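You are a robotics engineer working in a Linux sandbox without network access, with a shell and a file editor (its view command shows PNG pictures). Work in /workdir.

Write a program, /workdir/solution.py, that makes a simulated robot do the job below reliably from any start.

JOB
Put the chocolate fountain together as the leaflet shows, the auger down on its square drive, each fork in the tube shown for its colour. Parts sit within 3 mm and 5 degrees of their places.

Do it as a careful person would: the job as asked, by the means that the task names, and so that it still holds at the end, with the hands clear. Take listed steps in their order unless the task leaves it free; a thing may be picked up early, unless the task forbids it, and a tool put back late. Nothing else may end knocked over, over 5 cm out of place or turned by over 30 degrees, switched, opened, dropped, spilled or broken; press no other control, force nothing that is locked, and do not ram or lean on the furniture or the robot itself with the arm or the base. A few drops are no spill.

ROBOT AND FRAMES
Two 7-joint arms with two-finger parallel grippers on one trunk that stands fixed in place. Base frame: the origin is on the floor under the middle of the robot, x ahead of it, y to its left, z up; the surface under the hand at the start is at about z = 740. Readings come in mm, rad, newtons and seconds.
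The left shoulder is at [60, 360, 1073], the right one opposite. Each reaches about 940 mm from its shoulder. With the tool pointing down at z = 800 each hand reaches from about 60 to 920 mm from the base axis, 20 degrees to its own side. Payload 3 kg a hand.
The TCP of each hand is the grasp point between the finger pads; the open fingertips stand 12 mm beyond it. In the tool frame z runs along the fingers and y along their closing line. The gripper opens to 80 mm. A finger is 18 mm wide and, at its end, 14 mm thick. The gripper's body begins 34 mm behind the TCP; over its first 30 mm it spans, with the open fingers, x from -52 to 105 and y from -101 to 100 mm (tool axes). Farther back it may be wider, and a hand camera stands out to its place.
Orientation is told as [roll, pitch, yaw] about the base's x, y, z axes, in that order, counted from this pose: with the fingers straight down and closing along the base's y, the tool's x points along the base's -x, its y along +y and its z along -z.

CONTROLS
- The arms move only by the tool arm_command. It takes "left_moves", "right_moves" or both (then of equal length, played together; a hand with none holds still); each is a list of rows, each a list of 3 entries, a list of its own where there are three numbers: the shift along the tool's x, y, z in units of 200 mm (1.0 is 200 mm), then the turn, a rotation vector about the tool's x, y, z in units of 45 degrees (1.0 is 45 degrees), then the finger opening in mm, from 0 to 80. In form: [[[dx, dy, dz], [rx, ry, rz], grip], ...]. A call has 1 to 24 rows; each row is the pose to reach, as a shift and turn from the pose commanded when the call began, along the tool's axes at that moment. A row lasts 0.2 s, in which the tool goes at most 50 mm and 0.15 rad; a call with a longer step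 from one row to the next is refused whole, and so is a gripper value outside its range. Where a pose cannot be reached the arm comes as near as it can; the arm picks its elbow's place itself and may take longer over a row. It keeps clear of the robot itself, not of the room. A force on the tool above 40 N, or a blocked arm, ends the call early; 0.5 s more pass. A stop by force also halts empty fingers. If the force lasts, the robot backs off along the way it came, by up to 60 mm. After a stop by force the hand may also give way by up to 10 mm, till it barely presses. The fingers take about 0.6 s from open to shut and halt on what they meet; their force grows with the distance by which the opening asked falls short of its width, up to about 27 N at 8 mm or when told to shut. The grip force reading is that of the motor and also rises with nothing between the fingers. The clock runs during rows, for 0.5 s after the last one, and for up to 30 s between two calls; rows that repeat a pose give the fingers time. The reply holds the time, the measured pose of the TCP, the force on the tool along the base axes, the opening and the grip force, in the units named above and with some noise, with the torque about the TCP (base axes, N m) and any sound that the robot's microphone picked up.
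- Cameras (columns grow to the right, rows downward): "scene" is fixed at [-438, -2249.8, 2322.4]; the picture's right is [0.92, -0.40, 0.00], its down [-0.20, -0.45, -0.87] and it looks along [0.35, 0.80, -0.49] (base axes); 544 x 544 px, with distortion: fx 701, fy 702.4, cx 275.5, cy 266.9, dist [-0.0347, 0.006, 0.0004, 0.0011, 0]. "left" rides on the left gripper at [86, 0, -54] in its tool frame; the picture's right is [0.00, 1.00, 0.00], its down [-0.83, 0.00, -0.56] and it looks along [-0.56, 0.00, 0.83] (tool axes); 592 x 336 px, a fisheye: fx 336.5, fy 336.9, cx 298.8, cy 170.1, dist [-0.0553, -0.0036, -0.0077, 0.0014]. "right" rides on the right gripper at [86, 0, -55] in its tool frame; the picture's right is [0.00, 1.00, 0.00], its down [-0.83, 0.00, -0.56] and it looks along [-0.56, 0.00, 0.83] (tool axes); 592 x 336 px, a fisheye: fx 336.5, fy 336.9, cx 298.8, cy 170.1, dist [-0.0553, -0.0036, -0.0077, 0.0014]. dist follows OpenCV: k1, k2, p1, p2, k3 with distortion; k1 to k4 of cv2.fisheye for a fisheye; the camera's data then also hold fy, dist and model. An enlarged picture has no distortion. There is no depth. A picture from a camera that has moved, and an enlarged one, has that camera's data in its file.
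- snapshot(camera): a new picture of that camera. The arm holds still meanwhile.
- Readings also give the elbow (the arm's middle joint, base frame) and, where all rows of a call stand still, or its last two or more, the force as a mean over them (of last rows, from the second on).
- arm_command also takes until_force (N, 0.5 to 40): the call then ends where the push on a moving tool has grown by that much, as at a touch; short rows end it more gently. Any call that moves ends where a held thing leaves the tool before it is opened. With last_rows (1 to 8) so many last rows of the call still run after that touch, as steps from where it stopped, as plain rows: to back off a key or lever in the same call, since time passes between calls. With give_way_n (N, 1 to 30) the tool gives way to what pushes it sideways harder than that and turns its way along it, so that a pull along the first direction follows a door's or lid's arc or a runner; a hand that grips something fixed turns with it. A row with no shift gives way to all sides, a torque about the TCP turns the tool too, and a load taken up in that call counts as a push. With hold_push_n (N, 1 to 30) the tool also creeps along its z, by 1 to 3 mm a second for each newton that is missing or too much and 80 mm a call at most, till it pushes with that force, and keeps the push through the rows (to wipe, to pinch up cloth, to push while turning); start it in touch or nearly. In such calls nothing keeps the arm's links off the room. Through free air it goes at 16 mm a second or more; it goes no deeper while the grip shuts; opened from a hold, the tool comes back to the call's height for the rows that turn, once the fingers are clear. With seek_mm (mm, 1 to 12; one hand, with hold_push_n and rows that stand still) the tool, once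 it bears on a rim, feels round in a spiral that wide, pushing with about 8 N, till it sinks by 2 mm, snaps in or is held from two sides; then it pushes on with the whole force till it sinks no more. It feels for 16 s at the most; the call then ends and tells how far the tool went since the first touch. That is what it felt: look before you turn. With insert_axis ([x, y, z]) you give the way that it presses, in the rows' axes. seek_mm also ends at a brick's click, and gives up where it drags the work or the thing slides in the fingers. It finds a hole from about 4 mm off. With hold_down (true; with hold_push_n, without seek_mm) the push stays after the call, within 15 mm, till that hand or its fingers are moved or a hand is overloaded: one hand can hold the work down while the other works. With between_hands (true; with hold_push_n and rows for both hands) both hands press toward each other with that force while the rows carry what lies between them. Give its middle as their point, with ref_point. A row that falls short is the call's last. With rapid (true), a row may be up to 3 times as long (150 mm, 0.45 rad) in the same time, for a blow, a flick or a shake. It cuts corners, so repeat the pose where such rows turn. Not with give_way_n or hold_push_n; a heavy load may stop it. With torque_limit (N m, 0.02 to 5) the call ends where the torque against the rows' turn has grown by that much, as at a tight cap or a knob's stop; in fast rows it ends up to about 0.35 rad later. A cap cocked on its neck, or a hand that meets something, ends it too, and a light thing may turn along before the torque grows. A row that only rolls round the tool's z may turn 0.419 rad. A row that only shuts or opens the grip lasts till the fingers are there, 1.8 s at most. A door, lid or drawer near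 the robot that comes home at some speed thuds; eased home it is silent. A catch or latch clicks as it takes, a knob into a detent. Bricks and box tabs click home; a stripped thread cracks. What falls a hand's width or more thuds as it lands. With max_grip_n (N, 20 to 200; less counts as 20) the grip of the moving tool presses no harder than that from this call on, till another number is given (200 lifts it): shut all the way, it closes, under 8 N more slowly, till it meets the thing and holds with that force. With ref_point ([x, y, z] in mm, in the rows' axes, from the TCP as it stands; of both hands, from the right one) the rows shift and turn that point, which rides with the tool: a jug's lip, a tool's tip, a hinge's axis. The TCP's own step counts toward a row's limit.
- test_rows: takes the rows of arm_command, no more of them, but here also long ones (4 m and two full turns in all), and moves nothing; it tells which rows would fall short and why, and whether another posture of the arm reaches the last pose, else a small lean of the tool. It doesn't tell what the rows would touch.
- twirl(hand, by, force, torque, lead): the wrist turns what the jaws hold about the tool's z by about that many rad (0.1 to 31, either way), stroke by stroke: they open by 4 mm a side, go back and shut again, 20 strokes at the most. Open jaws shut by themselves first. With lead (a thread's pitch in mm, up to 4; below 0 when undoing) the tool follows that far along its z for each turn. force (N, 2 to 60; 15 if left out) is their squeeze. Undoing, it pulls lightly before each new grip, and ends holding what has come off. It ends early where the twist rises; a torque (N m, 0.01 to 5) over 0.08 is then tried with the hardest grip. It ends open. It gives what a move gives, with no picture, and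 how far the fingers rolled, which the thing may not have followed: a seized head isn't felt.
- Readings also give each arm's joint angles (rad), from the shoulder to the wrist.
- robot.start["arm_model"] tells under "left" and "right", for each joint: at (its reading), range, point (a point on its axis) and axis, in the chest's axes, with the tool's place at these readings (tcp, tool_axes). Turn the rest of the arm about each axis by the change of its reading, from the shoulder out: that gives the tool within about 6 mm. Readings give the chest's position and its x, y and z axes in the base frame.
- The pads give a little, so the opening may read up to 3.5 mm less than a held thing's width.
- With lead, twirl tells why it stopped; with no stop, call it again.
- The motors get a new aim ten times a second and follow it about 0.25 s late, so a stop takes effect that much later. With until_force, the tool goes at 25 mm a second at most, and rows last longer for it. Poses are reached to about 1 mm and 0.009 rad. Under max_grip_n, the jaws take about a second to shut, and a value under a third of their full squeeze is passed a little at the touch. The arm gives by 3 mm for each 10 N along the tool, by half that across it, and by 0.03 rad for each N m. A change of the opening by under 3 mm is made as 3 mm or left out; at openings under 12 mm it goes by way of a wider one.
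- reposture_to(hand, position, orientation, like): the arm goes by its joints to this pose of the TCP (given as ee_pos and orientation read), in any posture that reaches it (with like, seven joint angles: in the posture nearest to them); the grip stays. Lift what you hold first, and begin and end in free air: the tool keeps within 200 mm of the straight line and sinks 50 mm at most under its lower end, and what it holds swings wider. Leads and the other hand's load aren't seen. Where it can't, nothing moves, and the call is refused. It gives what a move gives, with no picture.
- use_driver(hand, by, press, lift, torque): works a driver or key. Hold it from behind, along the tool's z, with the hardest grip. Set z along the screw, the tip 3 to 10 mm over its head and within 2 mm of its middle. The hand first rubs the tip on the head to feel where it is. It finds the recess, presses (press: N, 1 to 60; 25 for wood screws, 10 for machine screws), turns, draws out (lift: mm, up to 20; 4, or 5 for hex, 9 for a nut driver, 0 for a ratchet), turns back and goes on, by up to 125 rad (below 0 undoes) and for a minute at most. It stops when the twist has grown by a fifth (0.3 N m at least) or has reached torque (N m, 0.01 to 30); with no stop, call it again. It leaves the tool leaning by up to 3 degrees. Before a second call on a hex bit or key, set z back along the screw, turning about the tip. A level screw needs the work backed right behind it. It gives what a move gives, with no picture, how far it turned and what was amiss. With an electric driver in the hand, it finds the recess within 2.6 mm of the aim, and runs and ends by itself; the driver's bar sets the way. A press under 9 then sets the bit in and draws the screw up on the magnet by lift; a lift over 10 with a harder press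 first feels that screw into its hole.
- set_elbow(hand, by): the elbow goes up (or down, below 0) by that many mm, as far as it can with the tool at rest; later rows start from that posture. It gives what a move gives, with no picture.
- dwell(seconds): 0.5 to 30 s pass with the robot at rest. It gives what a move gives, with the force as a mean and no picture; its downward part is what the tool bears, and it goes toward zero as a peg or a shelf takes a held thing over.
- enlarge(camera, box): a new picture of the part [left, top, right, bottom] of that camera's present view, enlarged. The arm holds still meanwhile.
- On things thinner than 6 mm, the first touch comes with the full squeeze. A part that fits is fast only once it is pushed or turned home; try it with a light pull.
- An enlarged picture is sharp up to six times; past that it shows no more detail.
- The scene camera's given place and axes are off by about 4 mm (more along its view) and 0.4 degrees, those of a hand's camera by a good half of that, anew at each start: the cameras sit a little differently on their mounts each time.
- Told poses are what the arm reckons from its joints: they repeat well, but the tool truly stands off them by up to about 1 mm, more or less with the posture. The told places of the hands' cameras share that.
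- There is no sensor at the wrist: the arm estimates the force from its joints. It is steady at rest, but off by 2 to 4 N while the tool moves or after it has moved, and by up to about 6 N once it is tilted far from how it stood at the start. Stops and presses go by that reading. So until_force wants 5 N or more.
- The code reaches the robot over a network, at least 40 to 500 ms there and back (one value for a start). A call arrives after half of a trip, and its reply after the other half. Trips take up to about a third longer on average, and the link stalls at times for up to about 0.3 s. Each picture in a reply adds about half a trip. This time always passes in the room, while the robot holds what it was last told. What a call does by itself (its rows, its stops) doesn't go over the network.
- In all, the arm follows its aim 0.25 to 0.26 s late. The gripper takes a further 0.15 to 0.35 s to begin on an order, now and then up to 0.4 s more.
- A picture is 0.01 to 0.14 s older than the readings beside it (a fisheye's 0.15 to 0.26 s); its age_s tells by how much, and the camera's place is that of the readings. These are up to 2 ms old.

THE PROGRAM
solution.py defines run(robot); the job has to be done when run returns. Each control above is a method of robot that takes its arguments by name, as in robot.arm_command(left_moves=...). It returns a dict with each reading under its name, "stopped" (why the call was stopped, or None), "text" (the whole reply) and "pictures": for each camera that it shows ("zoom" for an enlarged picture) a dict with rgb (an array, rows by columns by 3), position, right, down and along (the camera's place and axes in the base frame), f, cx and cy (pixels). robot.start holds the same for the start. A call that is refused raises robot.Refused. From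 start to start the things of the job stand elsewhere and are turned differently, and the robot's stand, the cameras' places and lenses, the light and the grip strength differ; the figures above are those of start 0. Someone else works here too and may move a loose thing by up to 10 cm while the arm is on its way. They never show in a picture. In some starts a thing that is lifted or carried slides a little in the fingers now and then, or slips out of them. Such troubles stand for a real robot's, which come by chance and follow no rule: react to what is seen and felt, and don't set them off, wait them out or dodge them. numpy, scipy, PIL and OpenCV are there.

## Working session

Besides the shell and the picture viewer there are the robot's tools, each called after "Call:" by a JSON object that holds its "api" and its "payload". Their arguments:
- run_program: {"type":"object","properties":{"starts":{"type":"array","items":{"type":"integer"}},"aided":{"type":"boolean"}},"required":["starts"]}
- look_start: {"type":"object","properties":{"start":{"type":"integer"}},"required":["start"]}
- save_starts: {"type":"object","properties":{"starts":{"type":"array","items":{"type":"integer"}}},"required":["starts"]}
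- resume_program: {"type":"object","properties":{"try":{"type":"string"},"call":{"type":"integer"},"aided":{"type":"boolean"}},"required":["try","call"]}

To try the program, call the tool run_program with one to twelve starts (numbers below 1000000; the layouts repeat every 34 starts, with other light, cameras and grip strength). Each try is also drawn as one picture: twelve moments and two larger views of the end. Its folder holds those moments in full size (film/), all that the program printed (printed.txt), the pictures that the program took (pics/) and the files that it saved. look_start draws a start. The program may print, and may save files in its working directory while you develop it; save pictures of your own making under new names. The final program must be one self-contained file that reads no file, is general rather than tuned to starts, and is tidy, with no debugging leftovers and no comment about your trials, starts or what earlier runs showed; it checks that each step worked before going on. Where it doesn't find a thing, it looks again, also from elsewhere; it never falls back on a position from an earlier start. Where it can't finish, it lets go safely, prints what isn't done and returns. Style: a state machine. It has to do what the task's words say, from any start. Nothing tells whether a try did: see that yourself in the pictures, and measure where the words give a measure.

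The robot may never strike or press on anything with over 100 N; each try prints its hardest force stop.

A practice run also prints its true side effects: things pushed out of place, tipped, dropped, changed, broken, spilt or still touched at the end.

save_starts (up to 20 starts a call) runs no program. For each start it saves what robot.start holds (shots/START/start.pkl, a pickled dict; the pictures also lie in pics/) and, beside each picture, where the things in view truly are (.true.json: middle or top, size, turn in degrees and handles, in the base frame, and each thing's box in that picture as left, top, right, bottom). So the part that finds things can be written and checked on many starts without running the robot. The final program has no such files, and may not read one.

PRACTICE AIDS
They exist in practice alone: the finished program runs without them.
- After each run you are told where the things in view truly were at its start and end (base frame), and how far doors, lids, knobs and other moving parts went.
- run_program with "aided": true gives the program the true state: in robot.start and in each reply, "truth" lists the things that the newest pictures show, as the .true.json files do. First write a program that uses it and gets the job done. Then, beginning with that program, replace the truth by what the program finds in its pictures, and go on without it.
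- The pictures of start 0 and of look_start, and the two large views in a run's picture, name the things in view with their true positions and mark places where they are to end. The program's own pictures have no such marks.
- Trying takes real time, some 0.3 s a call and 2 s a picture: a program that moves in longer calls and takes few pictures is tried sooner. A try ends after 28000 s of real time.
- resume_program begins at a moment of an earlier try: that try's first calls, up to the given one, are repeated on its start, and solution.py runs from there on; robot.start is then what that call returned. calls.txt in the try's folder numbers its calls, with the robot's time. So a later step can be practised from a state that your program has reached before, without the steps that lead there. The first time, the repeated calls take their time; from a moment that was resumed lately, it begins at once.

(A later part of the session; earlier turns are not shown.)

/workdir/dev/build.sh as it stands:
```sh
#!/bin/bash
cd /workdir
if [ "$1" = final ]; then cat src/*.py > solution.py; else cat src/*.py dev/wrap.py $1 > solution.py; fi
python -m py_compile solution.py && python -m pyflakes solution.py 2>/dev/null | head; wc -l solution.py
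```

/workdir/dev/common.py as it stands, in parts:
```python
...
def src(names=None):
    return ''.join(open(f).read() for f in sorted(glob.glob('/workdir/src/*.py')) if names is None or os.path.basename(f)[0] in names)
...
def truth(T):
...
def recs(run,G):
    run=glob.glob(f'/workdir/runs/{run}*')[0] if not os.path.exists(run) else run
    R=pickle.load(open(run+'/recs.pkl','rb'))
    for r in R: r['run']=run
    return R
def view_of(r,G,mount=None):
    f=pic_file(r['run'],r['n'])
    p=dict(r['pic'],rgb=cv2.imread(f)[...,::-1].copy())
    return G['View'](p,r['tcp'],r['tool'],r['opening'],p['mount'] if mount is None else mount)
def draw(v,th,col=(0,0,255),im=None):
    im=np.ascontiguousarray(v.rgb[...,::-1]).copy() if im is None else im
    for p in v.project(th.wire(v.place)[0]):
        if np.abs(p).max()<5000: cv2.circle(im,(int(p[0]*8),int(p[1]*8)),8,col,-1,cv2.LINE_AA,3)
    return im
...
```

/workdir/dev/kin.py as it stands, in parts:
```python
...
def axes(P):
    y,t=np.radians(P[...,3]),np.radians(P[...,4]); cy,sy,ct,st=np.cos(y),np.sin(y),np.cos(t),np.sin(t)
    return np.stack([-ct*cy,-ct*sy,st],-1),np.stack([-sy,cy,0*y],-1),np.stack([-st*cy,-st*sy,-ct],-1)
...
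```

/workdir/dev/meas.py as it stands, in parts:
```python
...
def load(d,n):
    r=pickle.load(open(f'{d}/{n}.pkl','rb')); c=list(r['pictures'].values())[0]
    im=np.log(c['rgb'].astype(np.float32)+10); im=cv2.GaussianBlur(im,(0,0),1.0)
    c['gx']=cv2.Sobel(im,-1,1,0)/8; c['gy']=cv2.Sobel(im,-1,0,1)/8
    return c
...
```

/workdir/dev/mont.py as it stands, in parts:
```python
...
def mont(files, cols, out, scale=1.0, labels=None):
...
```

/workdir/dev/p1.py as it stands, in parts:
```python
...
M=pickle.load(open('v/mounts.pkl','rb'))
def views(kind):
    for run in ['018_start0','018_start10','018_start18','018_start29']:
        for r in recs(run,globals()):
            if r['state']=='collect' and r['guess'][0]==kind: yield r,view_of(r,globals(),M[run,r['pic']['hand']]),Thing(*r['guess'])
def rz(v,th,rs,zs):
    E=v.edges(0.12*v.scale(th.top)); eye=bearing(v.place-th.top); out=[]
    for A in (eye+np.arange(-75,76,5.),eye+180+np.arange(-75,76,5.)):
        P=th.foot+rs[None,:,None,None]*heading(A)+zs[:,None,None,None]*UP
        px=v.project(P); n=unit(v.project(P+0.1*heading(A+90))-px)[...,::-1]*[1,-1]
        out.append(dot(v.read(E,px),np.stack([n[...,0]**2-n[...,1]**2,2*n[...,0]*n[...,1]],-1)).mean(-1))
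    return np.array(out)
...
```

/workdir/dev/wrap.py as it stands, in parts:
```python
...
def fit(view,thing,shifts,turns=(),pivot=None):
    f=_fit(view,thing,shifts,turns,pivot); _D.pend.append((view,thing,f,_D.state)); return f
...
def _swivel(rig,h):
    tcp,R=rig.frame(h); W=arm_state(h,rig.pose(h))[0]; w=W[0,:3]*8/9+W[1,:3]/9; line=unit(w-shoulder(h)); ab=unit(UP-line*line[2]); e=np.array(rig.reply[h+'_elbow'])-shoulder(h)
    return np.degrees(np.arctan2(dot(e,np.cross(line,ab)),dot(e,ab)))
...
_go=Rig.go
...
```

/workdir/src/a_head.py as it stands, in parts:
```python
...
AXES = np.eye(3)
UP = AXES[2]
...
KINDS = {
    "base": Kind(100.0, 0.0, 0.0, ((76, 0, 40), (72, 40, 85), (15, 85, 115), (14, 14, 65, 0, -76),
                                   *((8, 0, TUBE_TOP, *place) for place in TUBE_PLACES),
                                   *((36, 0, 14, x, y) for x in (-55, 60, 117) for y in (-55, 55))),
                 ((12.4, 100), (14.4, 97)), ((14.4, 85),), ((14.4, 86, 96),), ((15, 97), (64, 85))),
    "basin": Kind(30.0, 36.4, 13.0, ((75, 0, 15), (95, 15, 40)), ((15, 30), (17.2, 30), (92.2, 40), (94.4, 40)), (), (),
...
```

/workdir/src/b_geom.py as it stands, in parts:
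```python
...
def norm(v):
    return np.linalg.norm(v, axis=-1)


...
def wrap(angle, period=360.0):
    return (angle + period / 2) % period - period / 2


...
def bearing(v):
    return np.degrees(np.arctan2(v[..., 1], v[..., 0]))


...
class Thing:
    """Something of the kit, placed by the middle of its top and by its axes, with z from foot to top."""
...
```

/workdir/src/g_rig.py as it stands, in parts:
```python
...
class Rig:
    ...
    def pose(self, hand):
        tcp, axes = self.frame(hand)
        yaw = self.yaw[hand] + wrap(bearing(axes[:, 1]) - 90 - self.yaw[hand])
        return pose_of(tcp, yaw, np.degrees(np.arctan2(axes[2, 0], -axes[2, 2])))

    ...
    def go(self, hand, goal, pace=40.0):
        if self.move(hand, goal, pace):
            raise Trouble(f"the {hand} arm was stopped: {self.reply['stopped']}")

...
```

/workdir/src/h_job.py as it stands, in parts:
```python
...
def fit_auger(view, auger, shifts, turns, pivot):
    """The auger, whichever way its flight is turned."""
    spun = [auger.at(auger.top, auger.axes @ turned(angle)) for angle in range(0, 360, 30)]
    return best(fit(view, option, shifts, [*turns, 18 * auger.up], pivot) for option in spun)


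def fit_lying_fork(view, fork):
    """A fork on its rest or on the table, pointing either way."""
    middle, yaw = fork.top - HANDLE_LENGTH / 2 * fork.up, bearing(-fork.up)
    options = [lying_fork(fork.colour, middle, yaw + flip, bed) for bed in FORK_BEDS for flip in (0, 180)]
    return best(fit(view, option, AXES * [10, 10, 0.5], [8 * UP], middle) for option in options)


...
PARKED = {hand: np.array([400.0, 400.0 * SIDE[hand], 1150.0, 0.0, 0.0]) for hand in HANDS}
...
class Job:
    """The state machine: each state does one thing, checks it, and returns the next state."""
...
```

View /workdir/v/a.png

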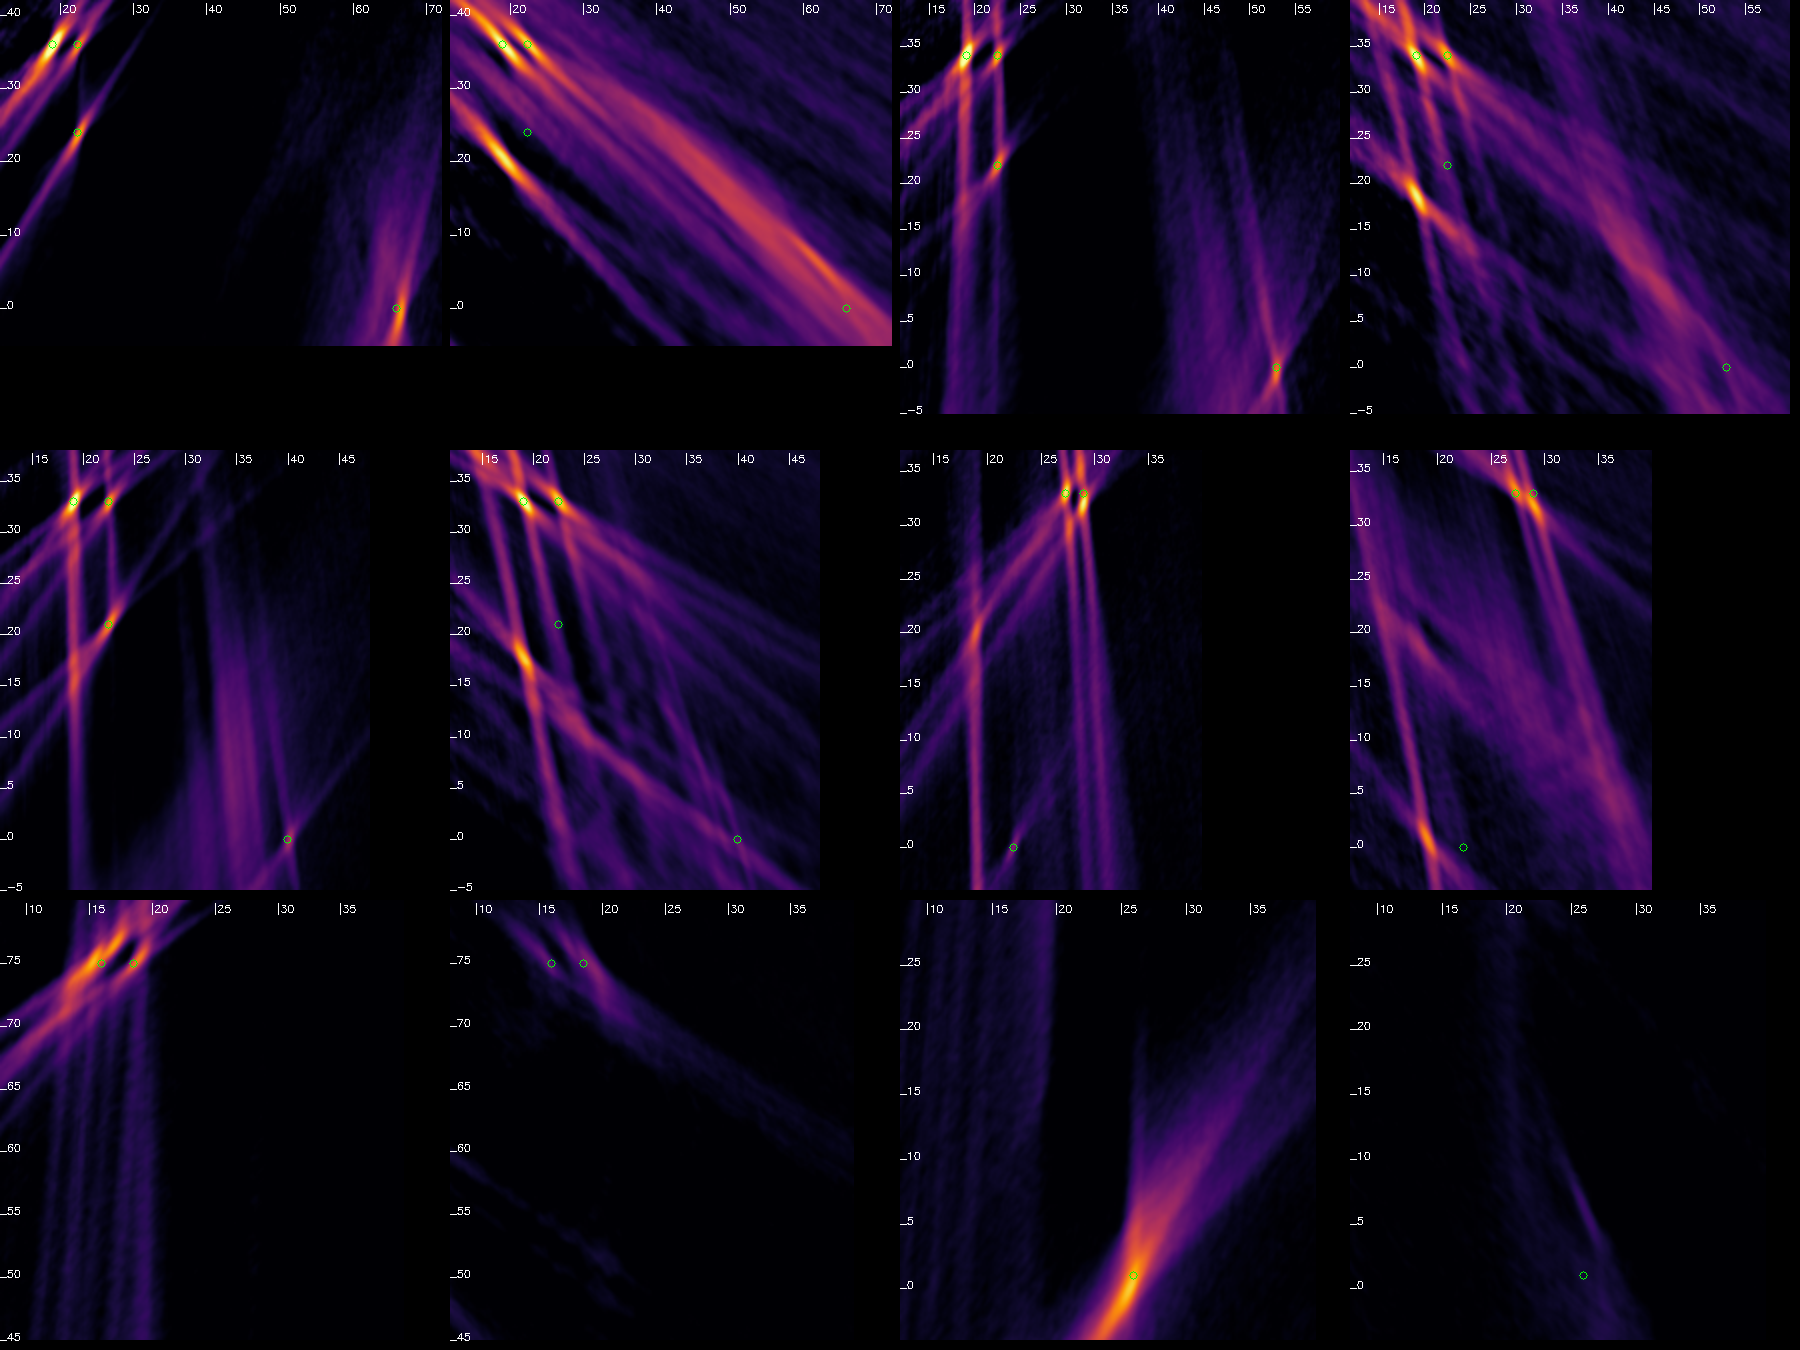

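```bash
cd /workdir; cat > dev/p2.py <<'EOF'
from p1 import *
exec(src('h').split('# ------------------------------------------------------------------------------------- the job')[0])
ims=[]; out=[]
for r,v,th in views('auger'):
    T=r['pic']['truth']; ta=[t for t in T if t['name']=='auger']; tp=truth(T).get('pot',[None])[0]
    if not ta: continue
    a=Thing('auger',np.r_[(tp if tp is not None else ta[0]['centre'])[:2],953.])
    f=fit_auger(v,a,AXES*[2.2,2.2,1.5],5*AXES[:2],a.foot+35*UP); t=f.thing
    print(r['run'][-2:],r['n'],round(f.score,2),(t.top+t.foot)/2-ta[0]['centre'],np.degrees(t.up[:2]),ta[0]['tilt'],'dyaw',round(wrap(bearing(t.axes[:,0])-ta[0]['yaw'])))
    ims.append(np.ascontiguousarray(draw(v,t)[::-1,::-1])); out.append((r,t.top,t.axes))
pickle.dump(out,open('v/aug.pkl','wb'))
mont(ims[:8],4,'v/a.png',.8)
EOF
python dev/p2.py
```

```text
10 125 0.49 [-1.5  0.2  2.3] [-0.1 -0.2] 0 dyaw -88
18 133 0.54 [3.  0.1 0.5] [ 3.4 -0.6] 0 dyaw 88
18 139 0.45 [1.4 0.6 0.4] [ 0.  -0.1] 0 dyaw -87
18 142 0.41 [1.  0.6 1.1] [-0.3 -0.2] 0 dyaw -87
```

View /workdir/v/a.png

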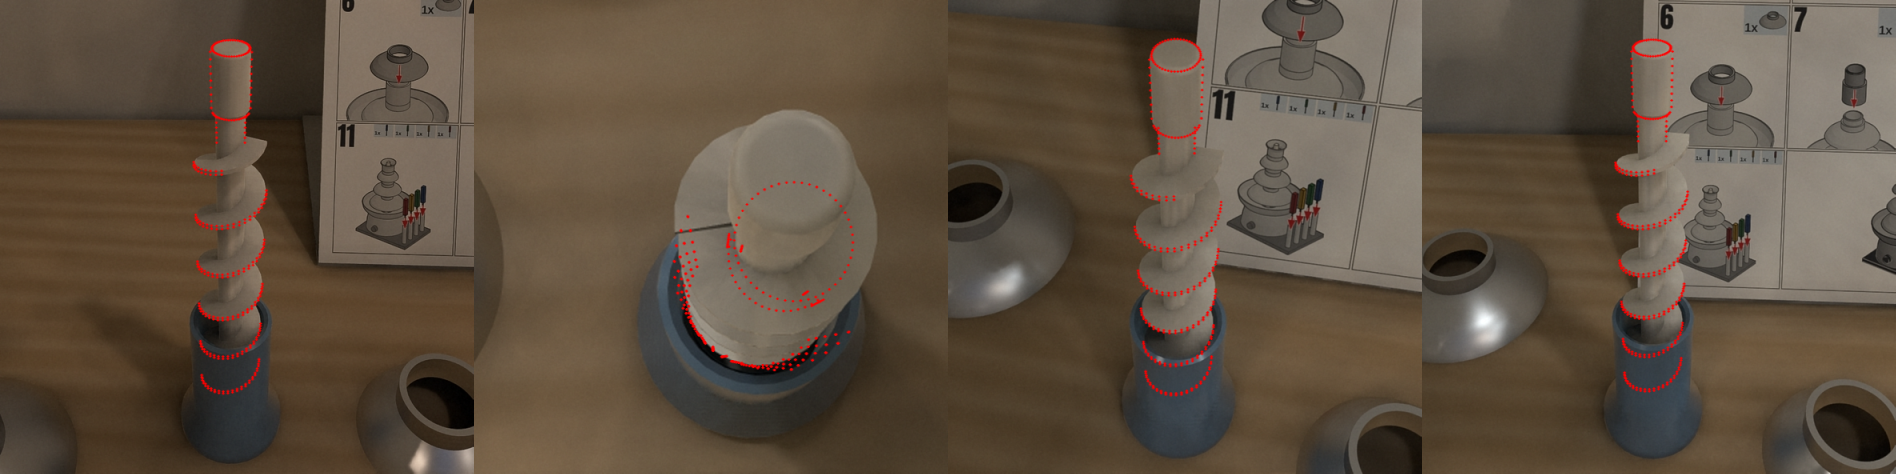

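```bash
cd /workdir; cat > dev/p3.py <<'EOF'
import p1
from p1 import *
A=[a for a in pickle.load(open('v/aug.pkl','rb')) if a[0]['n']!=133]
V=[(view_of(r,globals(),M[r['run'].split('/')[-1],r['pic']['hand']]),Thing('auger',top,ax),[t for t in r['pic']['truth'] if t['name']=='auger'][0]) for r,top,ax in A]
p1.FLIGHT_TURNS=3.6
def ev():
    o=[]
    for v,t,ta in V:
        f=fit(v,t,AXES*1.5,[2*AXES[0],2*AXES[1],25*UP],t.top-60*UP); o.append((f.score,wrap(bearing(f.thing.axes[:,0])-ta['yaw']),f.thing.top[2]-953))
    o=np.array(o); return round(o[:,0].mean(),3),o[:,1],o[:,2]
for name,vals in (('FLIGHT_PITCH',(25,25.5,26,26.5,27)),('FLIGHT_RADIUS',(13,13.25,13.5,13.75,14,14.3))):
    k=getattr(p1,name)
    for x in vals: setattr(p1,name,x); print(name,x,ev())
    setattr(p1,name,k)
EOF
python dev/p3.py
cat > dev/p4.py <<'EOF'
from p1 import *
exec(src('h').split('# ------------------------------------------------------------------------------------- the job')[0])
ims=[]
for r,v,th in views('fork'):
    T=[t for t in r['pic']['truth'] if t['name']=='dipping fork']
    f=fit_lying_fork(v,th); t=f.thing; c=(t.top+t.foot)/2; ta=min(T,key=lambda a:norm(a['centre']-c))
    e=c-ta['centre']; print(r['run'][-2:],r['n'],round(f.score,2),e@t.axes,'dyaw',round(wrap(bearing(-t.up)-90-ta['yaw']),1),ta['size'] if 'size' in ta else '')
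    ims.append(np.ascontiguousarray(draw(v,t)[::-1,::-1]))
mont(ims[:6],3,'v/a.png',1.)
EOF
python dev/p4.py
```

```text
FLIGHT_PITCH 25 (np.float64(0.518), array([-83.7, -83.6, -84.9]), array([ 1.6, -0.6,  0.3]))
FLIGHT_PITCH 25.5 (np.float64(0.524), array([-84.3, -83.2, -85. ]), array([ 1.8, -0.4,  0.5]))
FLIGHT_PITCH 26 (np.float64(0.526), array([-85. , -81.5, -85. ]), array([ 2. , -0.2,  0.7]))
FLIGHT_PITCH 26.5 (np.float64(0.531), array([-85.7, -81.3, -85. ]), array([2.1, 0. , 0.9]))
FLIGHT_PITCH 27 (np.float64(0.535), array([-86.9, -80.3, -86.2]), array([2.3, 0.3, 1. ]))
FLIGHT_RADIUS 13 (np.float64(0.49), array([-79.3, -78.2, -76.7]), array([ 2.1, -0.2,  0.8]))
FLIGHT_RADIUS 13.25 (np.float64(0.512), array([-80.7, -75.2, -81.6]), array([ 2.2, -0.1,  0.6]))
FLIGHT_RADIUS 13.5 (np.float64(0.524), array([-81.9, -78.8, -81.7]), array([ 2.3, -0.1,  0.9]))
FLIGHT_RADIUS 13.75 (np.float64(0.528), array([-83. , -79.1, -83.6]), array([2.1, 0.1, 0.8]))
FLIGHT_RADIUS 14 (np.float64(0.526), array([-85. , -81.5, -85. ]), array([ 2. , -0.2,  0.7]))
FLIGHT_RADIUS 14.3 (np.float64(0.517), array([-87.2, -85.3, -87.6]), array([ 2. , -0.3,  0.8]))
10 144 0.8 [-0.3 -1.4 -0.4] dyaw -0.2 [13.0, 13.0, 144.0]
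10 148 0.71 [-0.1 -0.2  0.6] dyaw -0.6 [13.0, 13.0, 144.0]
10 151 0.71 [-0.1  0.1  0.5] dyaw -0.7 [13.0, 13.0, 144.0]
10 155 0.82 [-0.1 -1.1 -0.4] dyaw -0.2 [13.0, 13.0, 144.0]
10 159 0.74 [-0.2 -0.1  0.6] dyaw -0.6 [13.0, 13.0, 144.0]
10 162 0.74 [-0.2  0.4  0.5] dyaw -0.6 [13.0, 13.0, 144.0]
18 160 0.79 [-0.1 -0.3  0.8] dyaw -0.0 [13.0, 13.0, 144.0]
18 164 0.79 [-0.3  0.2  0.1] dyaw -0.2 [13.0, 13.0, 144.0]
18 167 0.76 [-0.4  0.3  0.4] dyaw 0.5 [13.0, 13.0, 144.0]
18 171 0.81 [-0.1  0.3  0.5] dyaw 0.1 [13.0, 13.0, 144.0]
18 175 0.78 [-0.4  0.8  0.2] dyaw -0.3 [13.0, 13.0, 144.0]
18 178 0.78 [-0.   0.8  0. ] dyaw -0.5 [13.0, 13.0, 144.0]
```

```bash
cd /workdir; sed -i "s/(25,25.5,26,26.5,27)/(26.5,27,27.5,28,28.5,29)/; s/(13,13.25,13.5,13.75,14,14.3)/(13.8,)/" dev/p3.py; python dev/p3.py
cat > dev/x2.py <<'EOF'
def _t(self):
    rig=self.rig; R=rig.robot
    def st(tag,h): print(tag,'t',rig.reply['time'],'sw',round(_swivel(rig,h),1),rig.pose(h),rig.reply[h+'_elbow'],np.round(rig.reply[h+'_joint angles'],2).tolist())
    def up(h,by):
        try: rig.reply=R.set_elbow(hand=h,by=by); st(f'  up{by}',h); print('     ',rig.reply['text'].split('\n')[0][:200], rig.reply['stopped'])
        except R.Refused as e: print('refused',e)
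    h='left'; rig.go('right',PARKED['right'])
    for p,by in (((500,200,1100,-100,0),100),((500,200,1100,-200,0),20),((600,0,1050,-100,0),300),((600,0,1050,40,0),10),((450,380,1000,60,20),100),((780,330,900,0,20),100),((400,400,1150,0,0),100)):
        _go(rig,h,np.array(p,float)); st('go',h); up(h,by); up(h,by)
Job.survey=_t
EOF
dev/build.sh dev/x2.py
```

```text
FLIGHT_PITCH 26.5 (np.float64(0.531), array([-85.7, -81.3, -85. ]), array([2.1, 0. , 0.9]))
FLIGHT_PITCH 27 (np.float64(0.535), array([-86.9, -80.3, -86.2]), array([2.3, 0.3, 1. ]))
FLIGHT_PITCH 27.5 (np.float64(0.535), array([-86.6, -79.8, -87.6]), array([2.5, 0.4, 1. ]))
FLIGHT_PITCH 28 (np.float64(0.523), array([-85.2, -83.3, -91.4]), array([2.5, 0.5, 1.2]))
FLIGHT_PITCH 28.5 (np.float64(0.512), array([-98.9, -92.4, -88.4]), array([2.5, 0.4, 1.4]))
FLIGHT_PITCH 29 (np.float64(0.461), array([-101.9,  -93.5,  -87.6]), array([2.5, 0.6, 1.2]))
FLIGHT_RADIUS 13.8 (np.float64(0.528), array([-83.6, -79.1, -83.8]), array([2.1, 0. , 0.7]))
1619 solution.py
```

Call:
{"api": "run_program", "payload": {"starts": [0], "aided": true}}

```text
start 0: the program ran to its end; ended at 44 s after 23 calls; force stops 0; side effects: none; picture: runs/019_start0/film.png
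truly, at the start (base frame, mm): fountain base middle [632.0, -37.0, 797.0], turned 172.0 degrees; fountain basin middle [543.0, 193.0, 760.0], turned -7.0 degrees; riser tube middle [874.0, -337.0, 774.0], turned 44.0 degrees; large tier middle [425.0, 450.0, 758.0], turned -69.0 degrees; riser tube middle [807.0, -140.0, 774.0], turned 0.0 degrees; medium tier middle [860.0, 437.0, 757.0], turned 52.0 degrees; riser tube middle [510.0, -300.0, 774.0], turned -83.0 degrees; small tier middle [793.0, 207.0, 756.0], turned -91.0 degrees; fountain crown middle [723.0, 114.0, 756.0], turned 174.0 degrees; auger middle [718.0, 300.0, 850.0], turned -118.0 degrees; dipping fork middle [667.0, -263.0, 760.0], turned -79.0 degrees; dipping fork middle [652.0, -192.0, 760.0], turned -79.0 degrees; dipping fork middle [674.0, -298.0, 760.0], turned -79.0 degrees; dipping fork middle [659.0, -228.0, 760.0], turned -79.0 degrees; fork rest middle [651.0, -248.0, 749.0], turned -79.0 degrees; door slab middle [581.0, -495.0, 774.0], turned -90.0 degrees
truly, at the end (base frame, mm): fountain base middle [632.0, -37.0, 797.0], turned 172.0 degrees; fountain basin middle [543.0, 193.0, 760.0], turned -7.0 degrees; riser tube middle [874.0, -337.0, 774.0], turned 44.0 degrees; large tier middle [425.0, 450.0, 758.0], turned -69.0 degrees; riser tube middle [807.0, -140.0, 774.0], turned 0.0 degrees; medium tier middle [860.0, 437.0, 757.0], turned 52.0 degrees; riser tube middle [510.0, -300.0, 774.0], turned -83.0 degrees; small tier middle [793.0, 207.0, 756.0], turned -91.0 degrees; fountain crown middle [723.0, 114.0, 756.0], turned 174.0 degrees; auger middle [718.0, 301.0, 851.0], turned -117.0 degrees; dipping fork middle [667.0, -263.0, 760.0], turned -79.0 degrees;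 dipping fork middle [652.0, -192.0, 760.0], turned -79.0 degrees; dipping fork middle [674.0, -298.0, 760.0], turned -79.0 degrees; dipping fork middle [659.0, -228.0, 760.0], turned -79.0 degrees; door slab middle [581.0, -495.0, 774.0], turned -90.0 degrees; side wall middle [623.0, -495.0, 776.0], turned -90.0 degrees
END progress 0 troubles {} calls 23 cpu 0 t 44.2
```

```bash
cd /workdir; cat $(ls -d runs/* | tail -1)/log.txt
```

```text
go t 6.3 sw -0.5 [ 499.5  200.1 1100.2 -100.1    0.1] [59.1, 363.0, 1399.8] [0.37, -0.26, -0.02, 2.28, -0.01, 1.12, -1.39]
  up100 t 7.3 sw -0.5 [ 499.5  200.2 1100.1 -100.     0.1] [59.1, 363.0, 1399.8] [0.37, -0.26, -0.02, 2.28, -0.01, 1.12, -1.39]
      time: 7.3 None
  up100 t 8.2 sw -0.5 [ 499.5  200.1 1100.2 -100.     0.1] [59.1, 363.0, 1399.8] [0.37, -0.26, -0.02, 2.28, -0.01, 1.12, -1.39]
      time: 8.2 None
go t 12.3 sw -3.4 [ 500.2  199.7 1100.  -199.8    0.2] [64.1, 375.9, 1399.1] [0.56, -0.27, -0.2, 2.28, -0.06, 1.12, -3.09]
  up20 t 13.2 sw -3.4 [ 500.3  199.7 1099.9 -199.7    0.2] [64.1, 375.9, 1399.1] [0.56, -0.26, -0.2, 2.28, -0.06, 1.12, -3.09]
      time: 13.2 None
  up20 t 14.2 sw -3.4 [ 500.3  199.7 1099.9 -199.7    0.2] [64.1, 375.9, 1399.1] [0.56, -0.26, -0.2, 2.28, -0.06, 1.12, -3.09]
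      time: 14.2 None
go t 18.3 sw 1.5 [ 599.     0.2 1049.7 -100.4   -0.1] [206.2, 256.0, 1346.0] [0.65, 0.32, -0.08, 1.69, 0.03, 1.14, -1.18]
  up300 t 19.2 sw 1.5 [ 598.9    0.3 1049.7 -100.6   -0.1] [206.2, 256.0, 1346.0] [0.65, 0.32, -0.08, 1.69, 0.03, 1.14, -1.19]
      time: 19.2 None
  up300 t 20.2 sw 1.5 [ 599.     0.3 1049.7 -100.6   -0.1] [206.2, 256.0, 1346.0] [0.65, 0.32, -0.08, 1.69, 0.03, 1.14, -1.19]
      time: 20.2 None
go t 26.1 sw 7.7 [ 599.5   -0.2 1050.1   40.5   -0.1] [193.0, 237.9, 1345.9] [0.9, 0.34, -0.36, 1.7, 0.13, 1.13, 1.22]
  up10 t 27.0 sw 7.7 [ 599.4   -0.3 1050.1   40.4   -0.1] [193.0, 237.9, 1345.9] [0.9, 0.34, -0.36, 1.7, 0.13, 1.13, 1.21]
      time: 27.0 None
  up10 t 28.0 sw 7.7 [ 599.4   -0.3 1050.2   40.4   -0.1] [193.0, 237.9, 1345.9] [0.9, 0.34, -0.36, 1.7, 0.13, 1.13, 1.21]
      time: 28.0 None
go t 31.4 sw -14.1 [ 450.7  379.6 1000.4   60.    20. ] [50.0, 433.0, 1391.0] [0.59, -0.34, -0.74, 2.52, 0.06, 1.08, 0.92]
  up100 t 32.6 sw -8.8 [ 451.1  379.6 1000.5   60.    20. ] [53.9, 405.9, 1396.0] [0.37, -0.29, -0.52, 2.52, 0.15, 1.09, 0.84]
      time: 32.6 None
  up100 t 33.5 sw -8.8 [ 451.1  379.8 1000.4   60.    20. ] [53.9, 405.9, 1396.0] [0.37, -0.29, -0.52, 2.52, 0.15, 1.09, 0.84]
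      time: 33.5 None
go t 36.5 sw 18.3 [779.9 329.9 899.5  -0.   20.2] [377.0, 330.8, 1148.0] [0.17, 1.09, -0.3, 0.77, 0.26, 1.66, -0.04]
  up100 t 37.5 sw 17.7 [779.6 329.7 899.6  -0.   20.1] [376.0, 330.9, 1149.2] [0.17, 1.09, -0.3, 0.77, 0.26, 1.66, -0.04]
      time: 37.5 None
  up100 t 38.5 sw 17.7 [779.6 329.7 899.6  -0.   20.1] [376.0, 330.9, 1149.2] [0.17, 1.09, -0.3, 0.77, 0.26, 1.66, -0.04]
      time: 38.5 None
go t 41.9 sw -17.5 [ 400.   399.2 1150.4   -0.2   -0.1] [-79.9, 435.1, 1359.1] [0.32, -0.74, -0.34, 2.5, -0.23, 1.36, 0.11]
  up100 t 43.0 sw -13.2 [ 400.5  399.3 1150.4   -0.2   -0. ] [-80.0, 412.8, 1362.9] [0.22, -0.72, -0.26, 2.5, -0.18, 1.35, 0.06]
      time: 43.0 None
  up100 t 44.2 sw -3.2 [ 400.5  399.3 1150.1   -0.2   -0. ] [-77.9, 360.9, 1369.0] [-0.03, -0.69, -0.07, 2.5, -0.05, 1.33, -0.07]
      time: 44.2 None
```

```bash
cd /workdir; cat > dev/x2.py <<'EOF'
def _t(self):
    rig=self.rig; R=rig.robot
    def st(tag,h): print(tag,'t',rig.reply['time'],'sw',round(_swivel(rig,h),1),rig.pose(h),rig.reply[h+'_elbow'],np.round(rig.reply[h+'_joint angles'],2).tolist())
    def up(h,q3=0):
        q=np.array(rig.reply[h+'_joint angles']); q[0]+=(q[2]-q3)*np.cos(q[1]); q[2]=q3
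        try: rig.reply=R.reposture_to(hand=h,position=list(rig.reply[h+'_ee_pos']),orientation=list(rig.reply[h+'_orientation']),like=q.tolist()); st(f'  re{q3}',h); print('     ',[l for l in rig.reply['text'].split('\n') if not l.startswith(('left_','right_','time','chest'))], rig.reply['stopped'])
        except R.Refused as e: print('refused',e)
    h='left'; rig.go('right',PARKED['right'])
    for p,q3 in (((500,200,1100,-200,0),0),((600,0,1050,40,0),0),((450,380,1000,60,20),0),((780,330,900,0,20),0),((780,330,900,-100,20),-0.4),((400,400,1150,0,0),0)):
        _go(rig,h,np.array(p,float)); st('go',h); up(h,q3); up(h,q3)
    print(R.start['arm_model']['left'])
Job.survey=_t
EOF
dev/build.sh dev/x2.py
```

```text
1621 solution.py
```

Call:
{"api": "run_program", "payload": {"starts": [0]}}

```text
start 0: the program ran to its end; ended at 45 s after 21 calls; force stops 0; side effects: none; picture: runs/020_start0/film.png
truly, at the start (base frame, mm): fountain base middle [632.0, -37.0, 797.0], turned 172.0 degrees; fountain basin middle [543.0, 193.0, 760.0], turned -7.0 degrees; riser tube middle [874.0, -337.0, 774.0], turned 44.0 degrees; large tier middle [425.0, 450.0, 758.0], turned -69.0 degrees; riser tube middle [807.0, -140.0, 774.0], turned 0.0 degrees; medium tier middle [860.0, 437.0, 757.0], turned 52.0 degrees; riser tube middle [510.0, -300.0, 774.0], turned -83.0 degrees; small tier middle [793.0, 207.0, 756.0], turned -91.0 degrees; fountain crown middle [723.0, 114.0, 756.0], turned 174.0 degrees; auger middle [718.0, 300.0, 850.0], turned -118.0 degrees; dipping fork middle [667.0, -263.0, 760.0], turned -79.0 degrees; dipping fork middle [652.0, -192.0, 760.0], turned -79.0 degrees; dipping fork middle [674.0, -298.0, 760.0],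 turned -79.0 degrees; dipping fork middle [659.0, -228.0, 760.0], turned -79.0 degrees; fork rest middle [651.0, -248.0, 749.0], turned -79.0 degrees; door slab middle [581.0, -495.0, 774.0], turned -90.0 degrees
truly, at the end (base frame, mm): fountain base middle [632.0, -37.0, 797.0], turned 172.0 degrees; fountain basin middle [543.0, 193.0, 760.0], turned -7.0 degrees; riser tube middle [874.0, -337.0, 774.0], turned 44.0 degrees; large tier middle [425.0, 450.0, 758.0], turned -69.0 degrees; riser tube middle [807.0, -140.0, 774.0], turned 0.0 degrees; medium tier middle [860.0, 437.0, 757.0], turned 52.0 degrees; riser tube middle [510.0, -300.0, 774.0], turned -83.0 degrees; small tier middle [793.0, 207.0, 756.0], turned -91.0 degrees; fountain crown middle [723.0, 114.0, 756.0], turned 174.0 degrees; auger middle [720.0, 318.0, 851.0], turned -164.0 degrees; dipping fork middle [667.0, -263.0, 760.0], turned -79.0 degrees; dipping fork middle [652.0, -192.0, 760.0], turned -79.0 degrees; dipping fork middle [674.0, -298.0, 760.0], turned -79.0 degrees; dipping fork middle [659.0, -228.0, 760.0], turned -79.0 degrees; door slab middle [581.0, -495.0, 774.0], turned -90.0 degrees; side wall middle [623.0, -495.0, 776.0], turned -90.0 degrees
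END progress 0 troubles {} calls 21 cpu 0 t 45.4
```

```bash
cd /workdir; cat $(ls -d runs/* | tail -1)/log.txt
```

```text
go t 9.8 sw -4.0 [ 500.5  200.4 1099.8 -200.     0.2] [65.1, 378.9, 1398.9] [0.6, -0.27, -0.23, 2.28, -0.07, 1.12, -3.09]
  re0 t 11.1 sw -0.7 [ 500.3  200.3 1099.8 -199.8    0.2] [59.0, 364.0, 1400.2] [0.39, -0.26, -0.04, 2.28, -0.01, 1.12, -3.13]
      [] None
  re0 t 12.0 sw -0.7 [ 500.4  200.7 1100.  -199.8    0.2] [59.0, 364.0, 1400.2] [0.39, -0.26, -0.04, 2.28, -0.01, 1.12, -3.13]
      [] None
go t 20.7 sw -1.4 [ 599.9   -0.1 1049.3   40.1   -0. ] [212.0, 264.8, 1346.1] [0.53, 0.33, 0.07, 1.69, -0.02, 1.13, 1.3]
  re0 t 21.7 sw -0.0 [ 599.6   -0.4 1049.4   39.9    0.1] [209.0, 260.8, 1345.9] [0.58, 0.32, 0.01, 1.69, -0.0, 1.13, 1.29]
      [] None
  re0 t 22.5 sw -0.3 [ 599.9    0.  1049.5   39.9    0. ] [208.8, 262.0, 1345.9] [0.58, 0.32, 0.01, 1.69, -0.0, 1.13, 1.29]
      [] None
go t 25.8 sw -5.4 [449.  379.2 999.4  60.1  20.2] [56.0, 388.1, 1398.1] [0.17, -0.27, -0.33, 2.52, 0.22, 1.1, 0.79]
  re0 t 27.1 sw -1.1 [449.  379.2 999.6  60.1  20.1] [60.0, 366.1, 1400.1] [-0.09, -0.26, -0.07, 2.52, 0.28, 1.12, 0.74]
      [] None
  re0 t 28.1 sw -0.2 [449.1 379.6 999.6  60.1  20.2] [60.0, 360.9, 1399.9] [-0.15, -0.25, -0.01, 2.52, 0.3, 1.12, 0.72]
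      [] None
go t 30.9 sw -5.3 [779.8 329.5 900.4  -0.1  19.8] [376.0, 353.1, 1153.9] [0.0, 1.07, 0.08, 0.79, -0.05, 1.63, 0.06]
  re0 t 31.8 sw -5.1 [779.7 329.6 900.3   0.2  19.9] [376.0, 353.1, 1153.9] [0.0, 1.06, 0.08, 0.79, -0.05, 1.63, 0.06]
      [] None
  re0 t 32.7 sw -5.1 [779.7 329.6 900.3   0.2  19.9] [376.0, 353.1, 1153.9] [0.0, 1.06, 0.08, 0.79, -0.05, 1.63, 0.06]
      [] None
go t 36.8 sw -6.3 [780.2 330.1 899.7 -99.9  20.1] [329.9, 349.0, 1256.2] [-0.0, 0.72, 0.15, 1.47, -0.54, 1.0, -1.33]
  re-0.4 t 38.2 sw 8.0 [780.4 329.8 899.7 -99.8  20.1] [325.9, 306.1, 1254.9] [0.26, 0.73, -0.19, 1.48, -0.28, 0.95, -1.46]
      [] None
  re-0.4 t 39.2 sw 11.8 [780.6 330.1 899.9 -99.8  20.1] [324.0, 295.0, 1253.1] [0.32, 0.74, -0.27, 1.48, -0.21, 0.94, -1.5]
      [] None
go t 43.2 sw -14.4 [ 399.9  399.7 1149.7   -0.1   -0.2] [-80.8, 419.1, 1362.1] [0.24, -0.73, -0.28, 2.5, -0.19, 1.35, 0.07]
  re0 t 44.4 sw -6.2 [ 399.8  399.5 1149.9   -0.3   -0.1] [-81.1, 376.1, 1367.0] [0.04, -0.7, -0.12, 2.51, -0.08, 1.33, -0.04]
      [] None
  re0 t 45.4 sw -2.9 [ 399.9  399.4 1150.    -0.3   -0.1] [-80.0, 359.0, 1367.9] [-0.04, -0.7, -0.06, 2.51, -0.04, 1.33, -0.08]
      [] None
{'at': [0.11868, -0.32673, 0.1302, 2.5487, 0.05253, 0.91735, 0.21049], 'range': [[-2.86234, 2.86234], [-1.72788, 1.72788], [-2.86234, 2.86234], [0.10472, 3.03687], [-2.86234, 2.86234], [-0.57596, 3.12414], [-3.64774, 2.07694]], 'point': [[60.0, 360.0, 0.0], [60.0, 360.0, 0.0], [-40.7, 372.0, 299.3], [35.0, 352.2, 325.5], [381.3, 273.9, 157.6], [381.3, 273.9, 157.6], [467.4, 255.5, 50.7]], 'axis': [[0.0, 0.0, -1.0], [0.1185, 0.993, 0.0], [0.3187, -0.038, -0.9471], [0.2395, 0.97, 0.0416], [-0.7767, 0.1657, 0.6076], [0.2086, 0.978, 0.0], [-0.0003, 0.0001, 1.0]], 'slides': [False, False, False, False,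 False, False, False], 'tcp': [467.4, 255.5, -49.3], 'tool_axes': [[-1.0, -0.0003, -0.0003], [-0.0003, 1.0, -0.0001], [0.0003, -0.0001, -1.0]]}
```

```bash
cd /workdir; grep -v 'go#' runs/017_start0/log.txt | cut -c1-200 | tail -22; cat > dev/p5.py <<'EOF'
from p1 import *
ims=[]
K=KINDS['basin']; KINDS['basin']=K._replace(arcs=((18.2,15),(22.4,15),(22.4,3)))
for r in recs('017_start0',globals()):
    if r['found'][0]=='basin':
        v=view_of(r,globals(),M['017_start0',r['pic']['hand']]); th=Thing(*r['guess'])
        f=fit(v,th,AXES*[6,6,8]); print(r['n'],r['state'],f.score,f.thing.top-th.top, f.thing.top-truth(r['pic']['truth']).get('basin',[np.zeros(4)])[0][:3]-[0,0,10])
        ims.append(np.ascontiguousarray(draw(v,f.thing)[::-1,::-1]))
mont(ims[:3],3,'v/a.png',1.1)
EOF
python dev/p5.py
```

```text
69 take 0.604035147201893 [-0.4  1.9  1. ] [0.1 0.4 1. ]
81 seat 0.5355332859055025 [-0.6  0.3 -3.8] [-1.5  0.9  2. ]
91 seat 0.5239910810314711 [-1.7  0.4  5.1] [-0.8  1.1  2.6]
100 seat 0.5156741540510767 [-1.6  0.5  4.8] [-1.1  0.7  1.7]
107 seat 0.5172323103816476 [-1.9  0.7  5.3] [-1.3  1.1  2.1]grep: runs/017_start0/log.txt: No such file or directory
```

View /workdir/v/a.png

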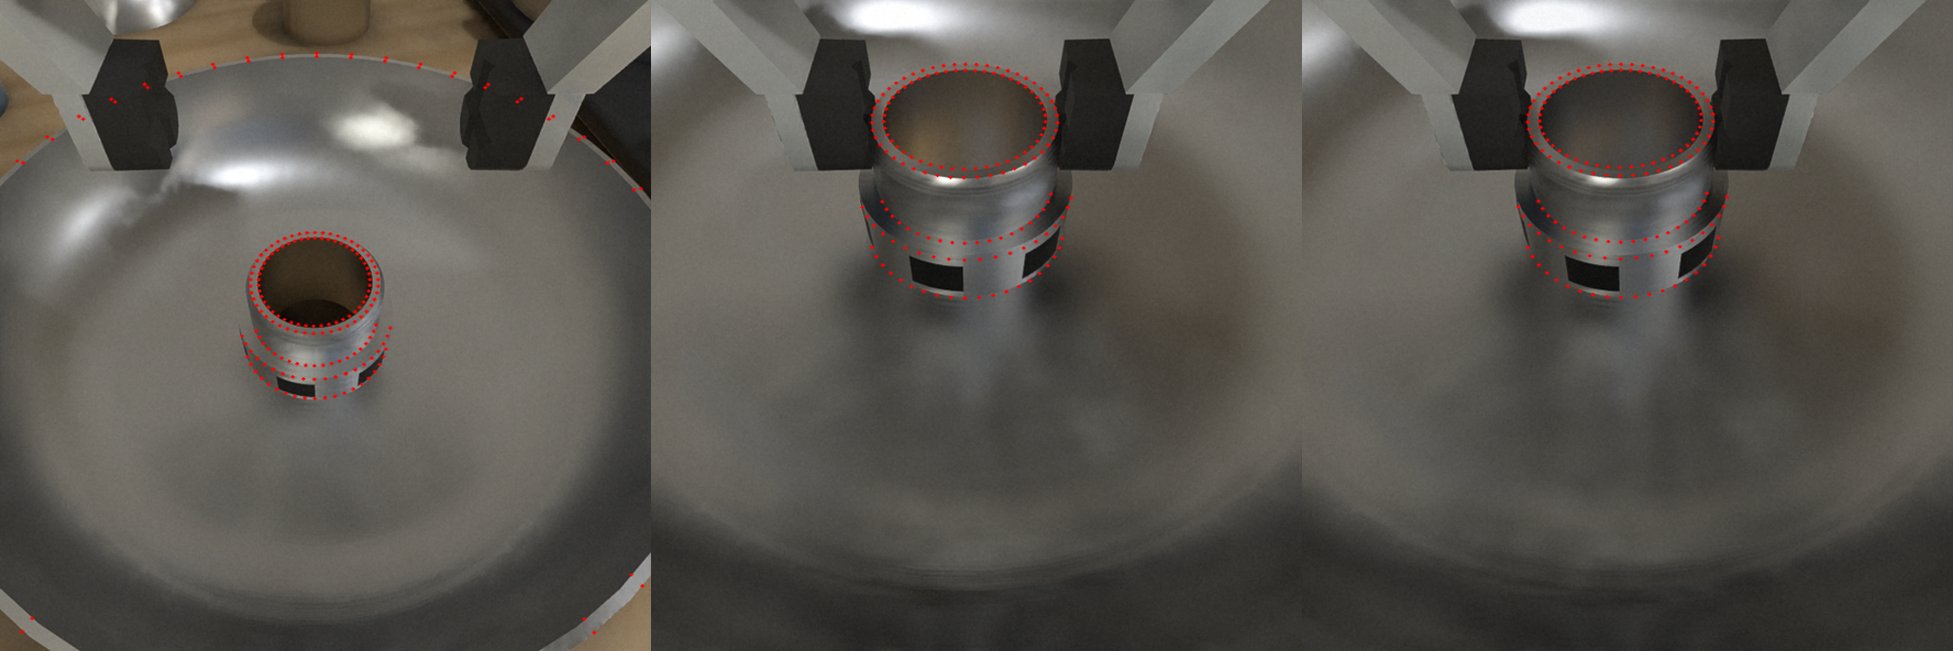

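```bash
cd /workdir; cat > dev/p5.py <<'EOF'
from p1 import *
V=[(v,fit(v,th,AXES*[16,16,.3]).thing) for r,v,th in views('basin')]
for r in recs('017_start0',globals()):
    if r['found'][0]=='basin':
        v=view_of(r,globals(),M['017_start0',r['pic']['hand']]); t=truth(r['pic']['truth'])['basin'][0]; th=Thing('basin',t[:3]+[0,0,10.3])
        if r['n'] in(69,81,100): V.append((v,fit(v,th,AXES*[4,4,.3]).thing))
rs,zs=np.arange(14,28,.1),np.arange(33,-2,-.1); ims=[]
for A in [rz(v,t,rs,zs)[0] for v,t in V]+[np.mean([rz(v,t,rs,zs)[0] for v,t in V],0)*1.5]:
    im=cv2.resize(cv2.applyColorMap(np.clip(A*300,0,255).astype(np.uint8),cv2.COLORMAP_INFERNO),None,fx=1.8,fy=1.8)
    for r in range(14,28,2): cv2.putText(im,'|%d'%r,(int((r-14)*18),12),0,.35,(255,255,255))
    for z in range(0,33,2): cv2.putText(im,'_%d'%z,(0,int((33-z)*18)),0,.35,(255,255,255))
    ims.append(im)
mont(ims,7,'v/a.png',1.)
EOF
python dev/p5.py
```

```text
(no output)
```

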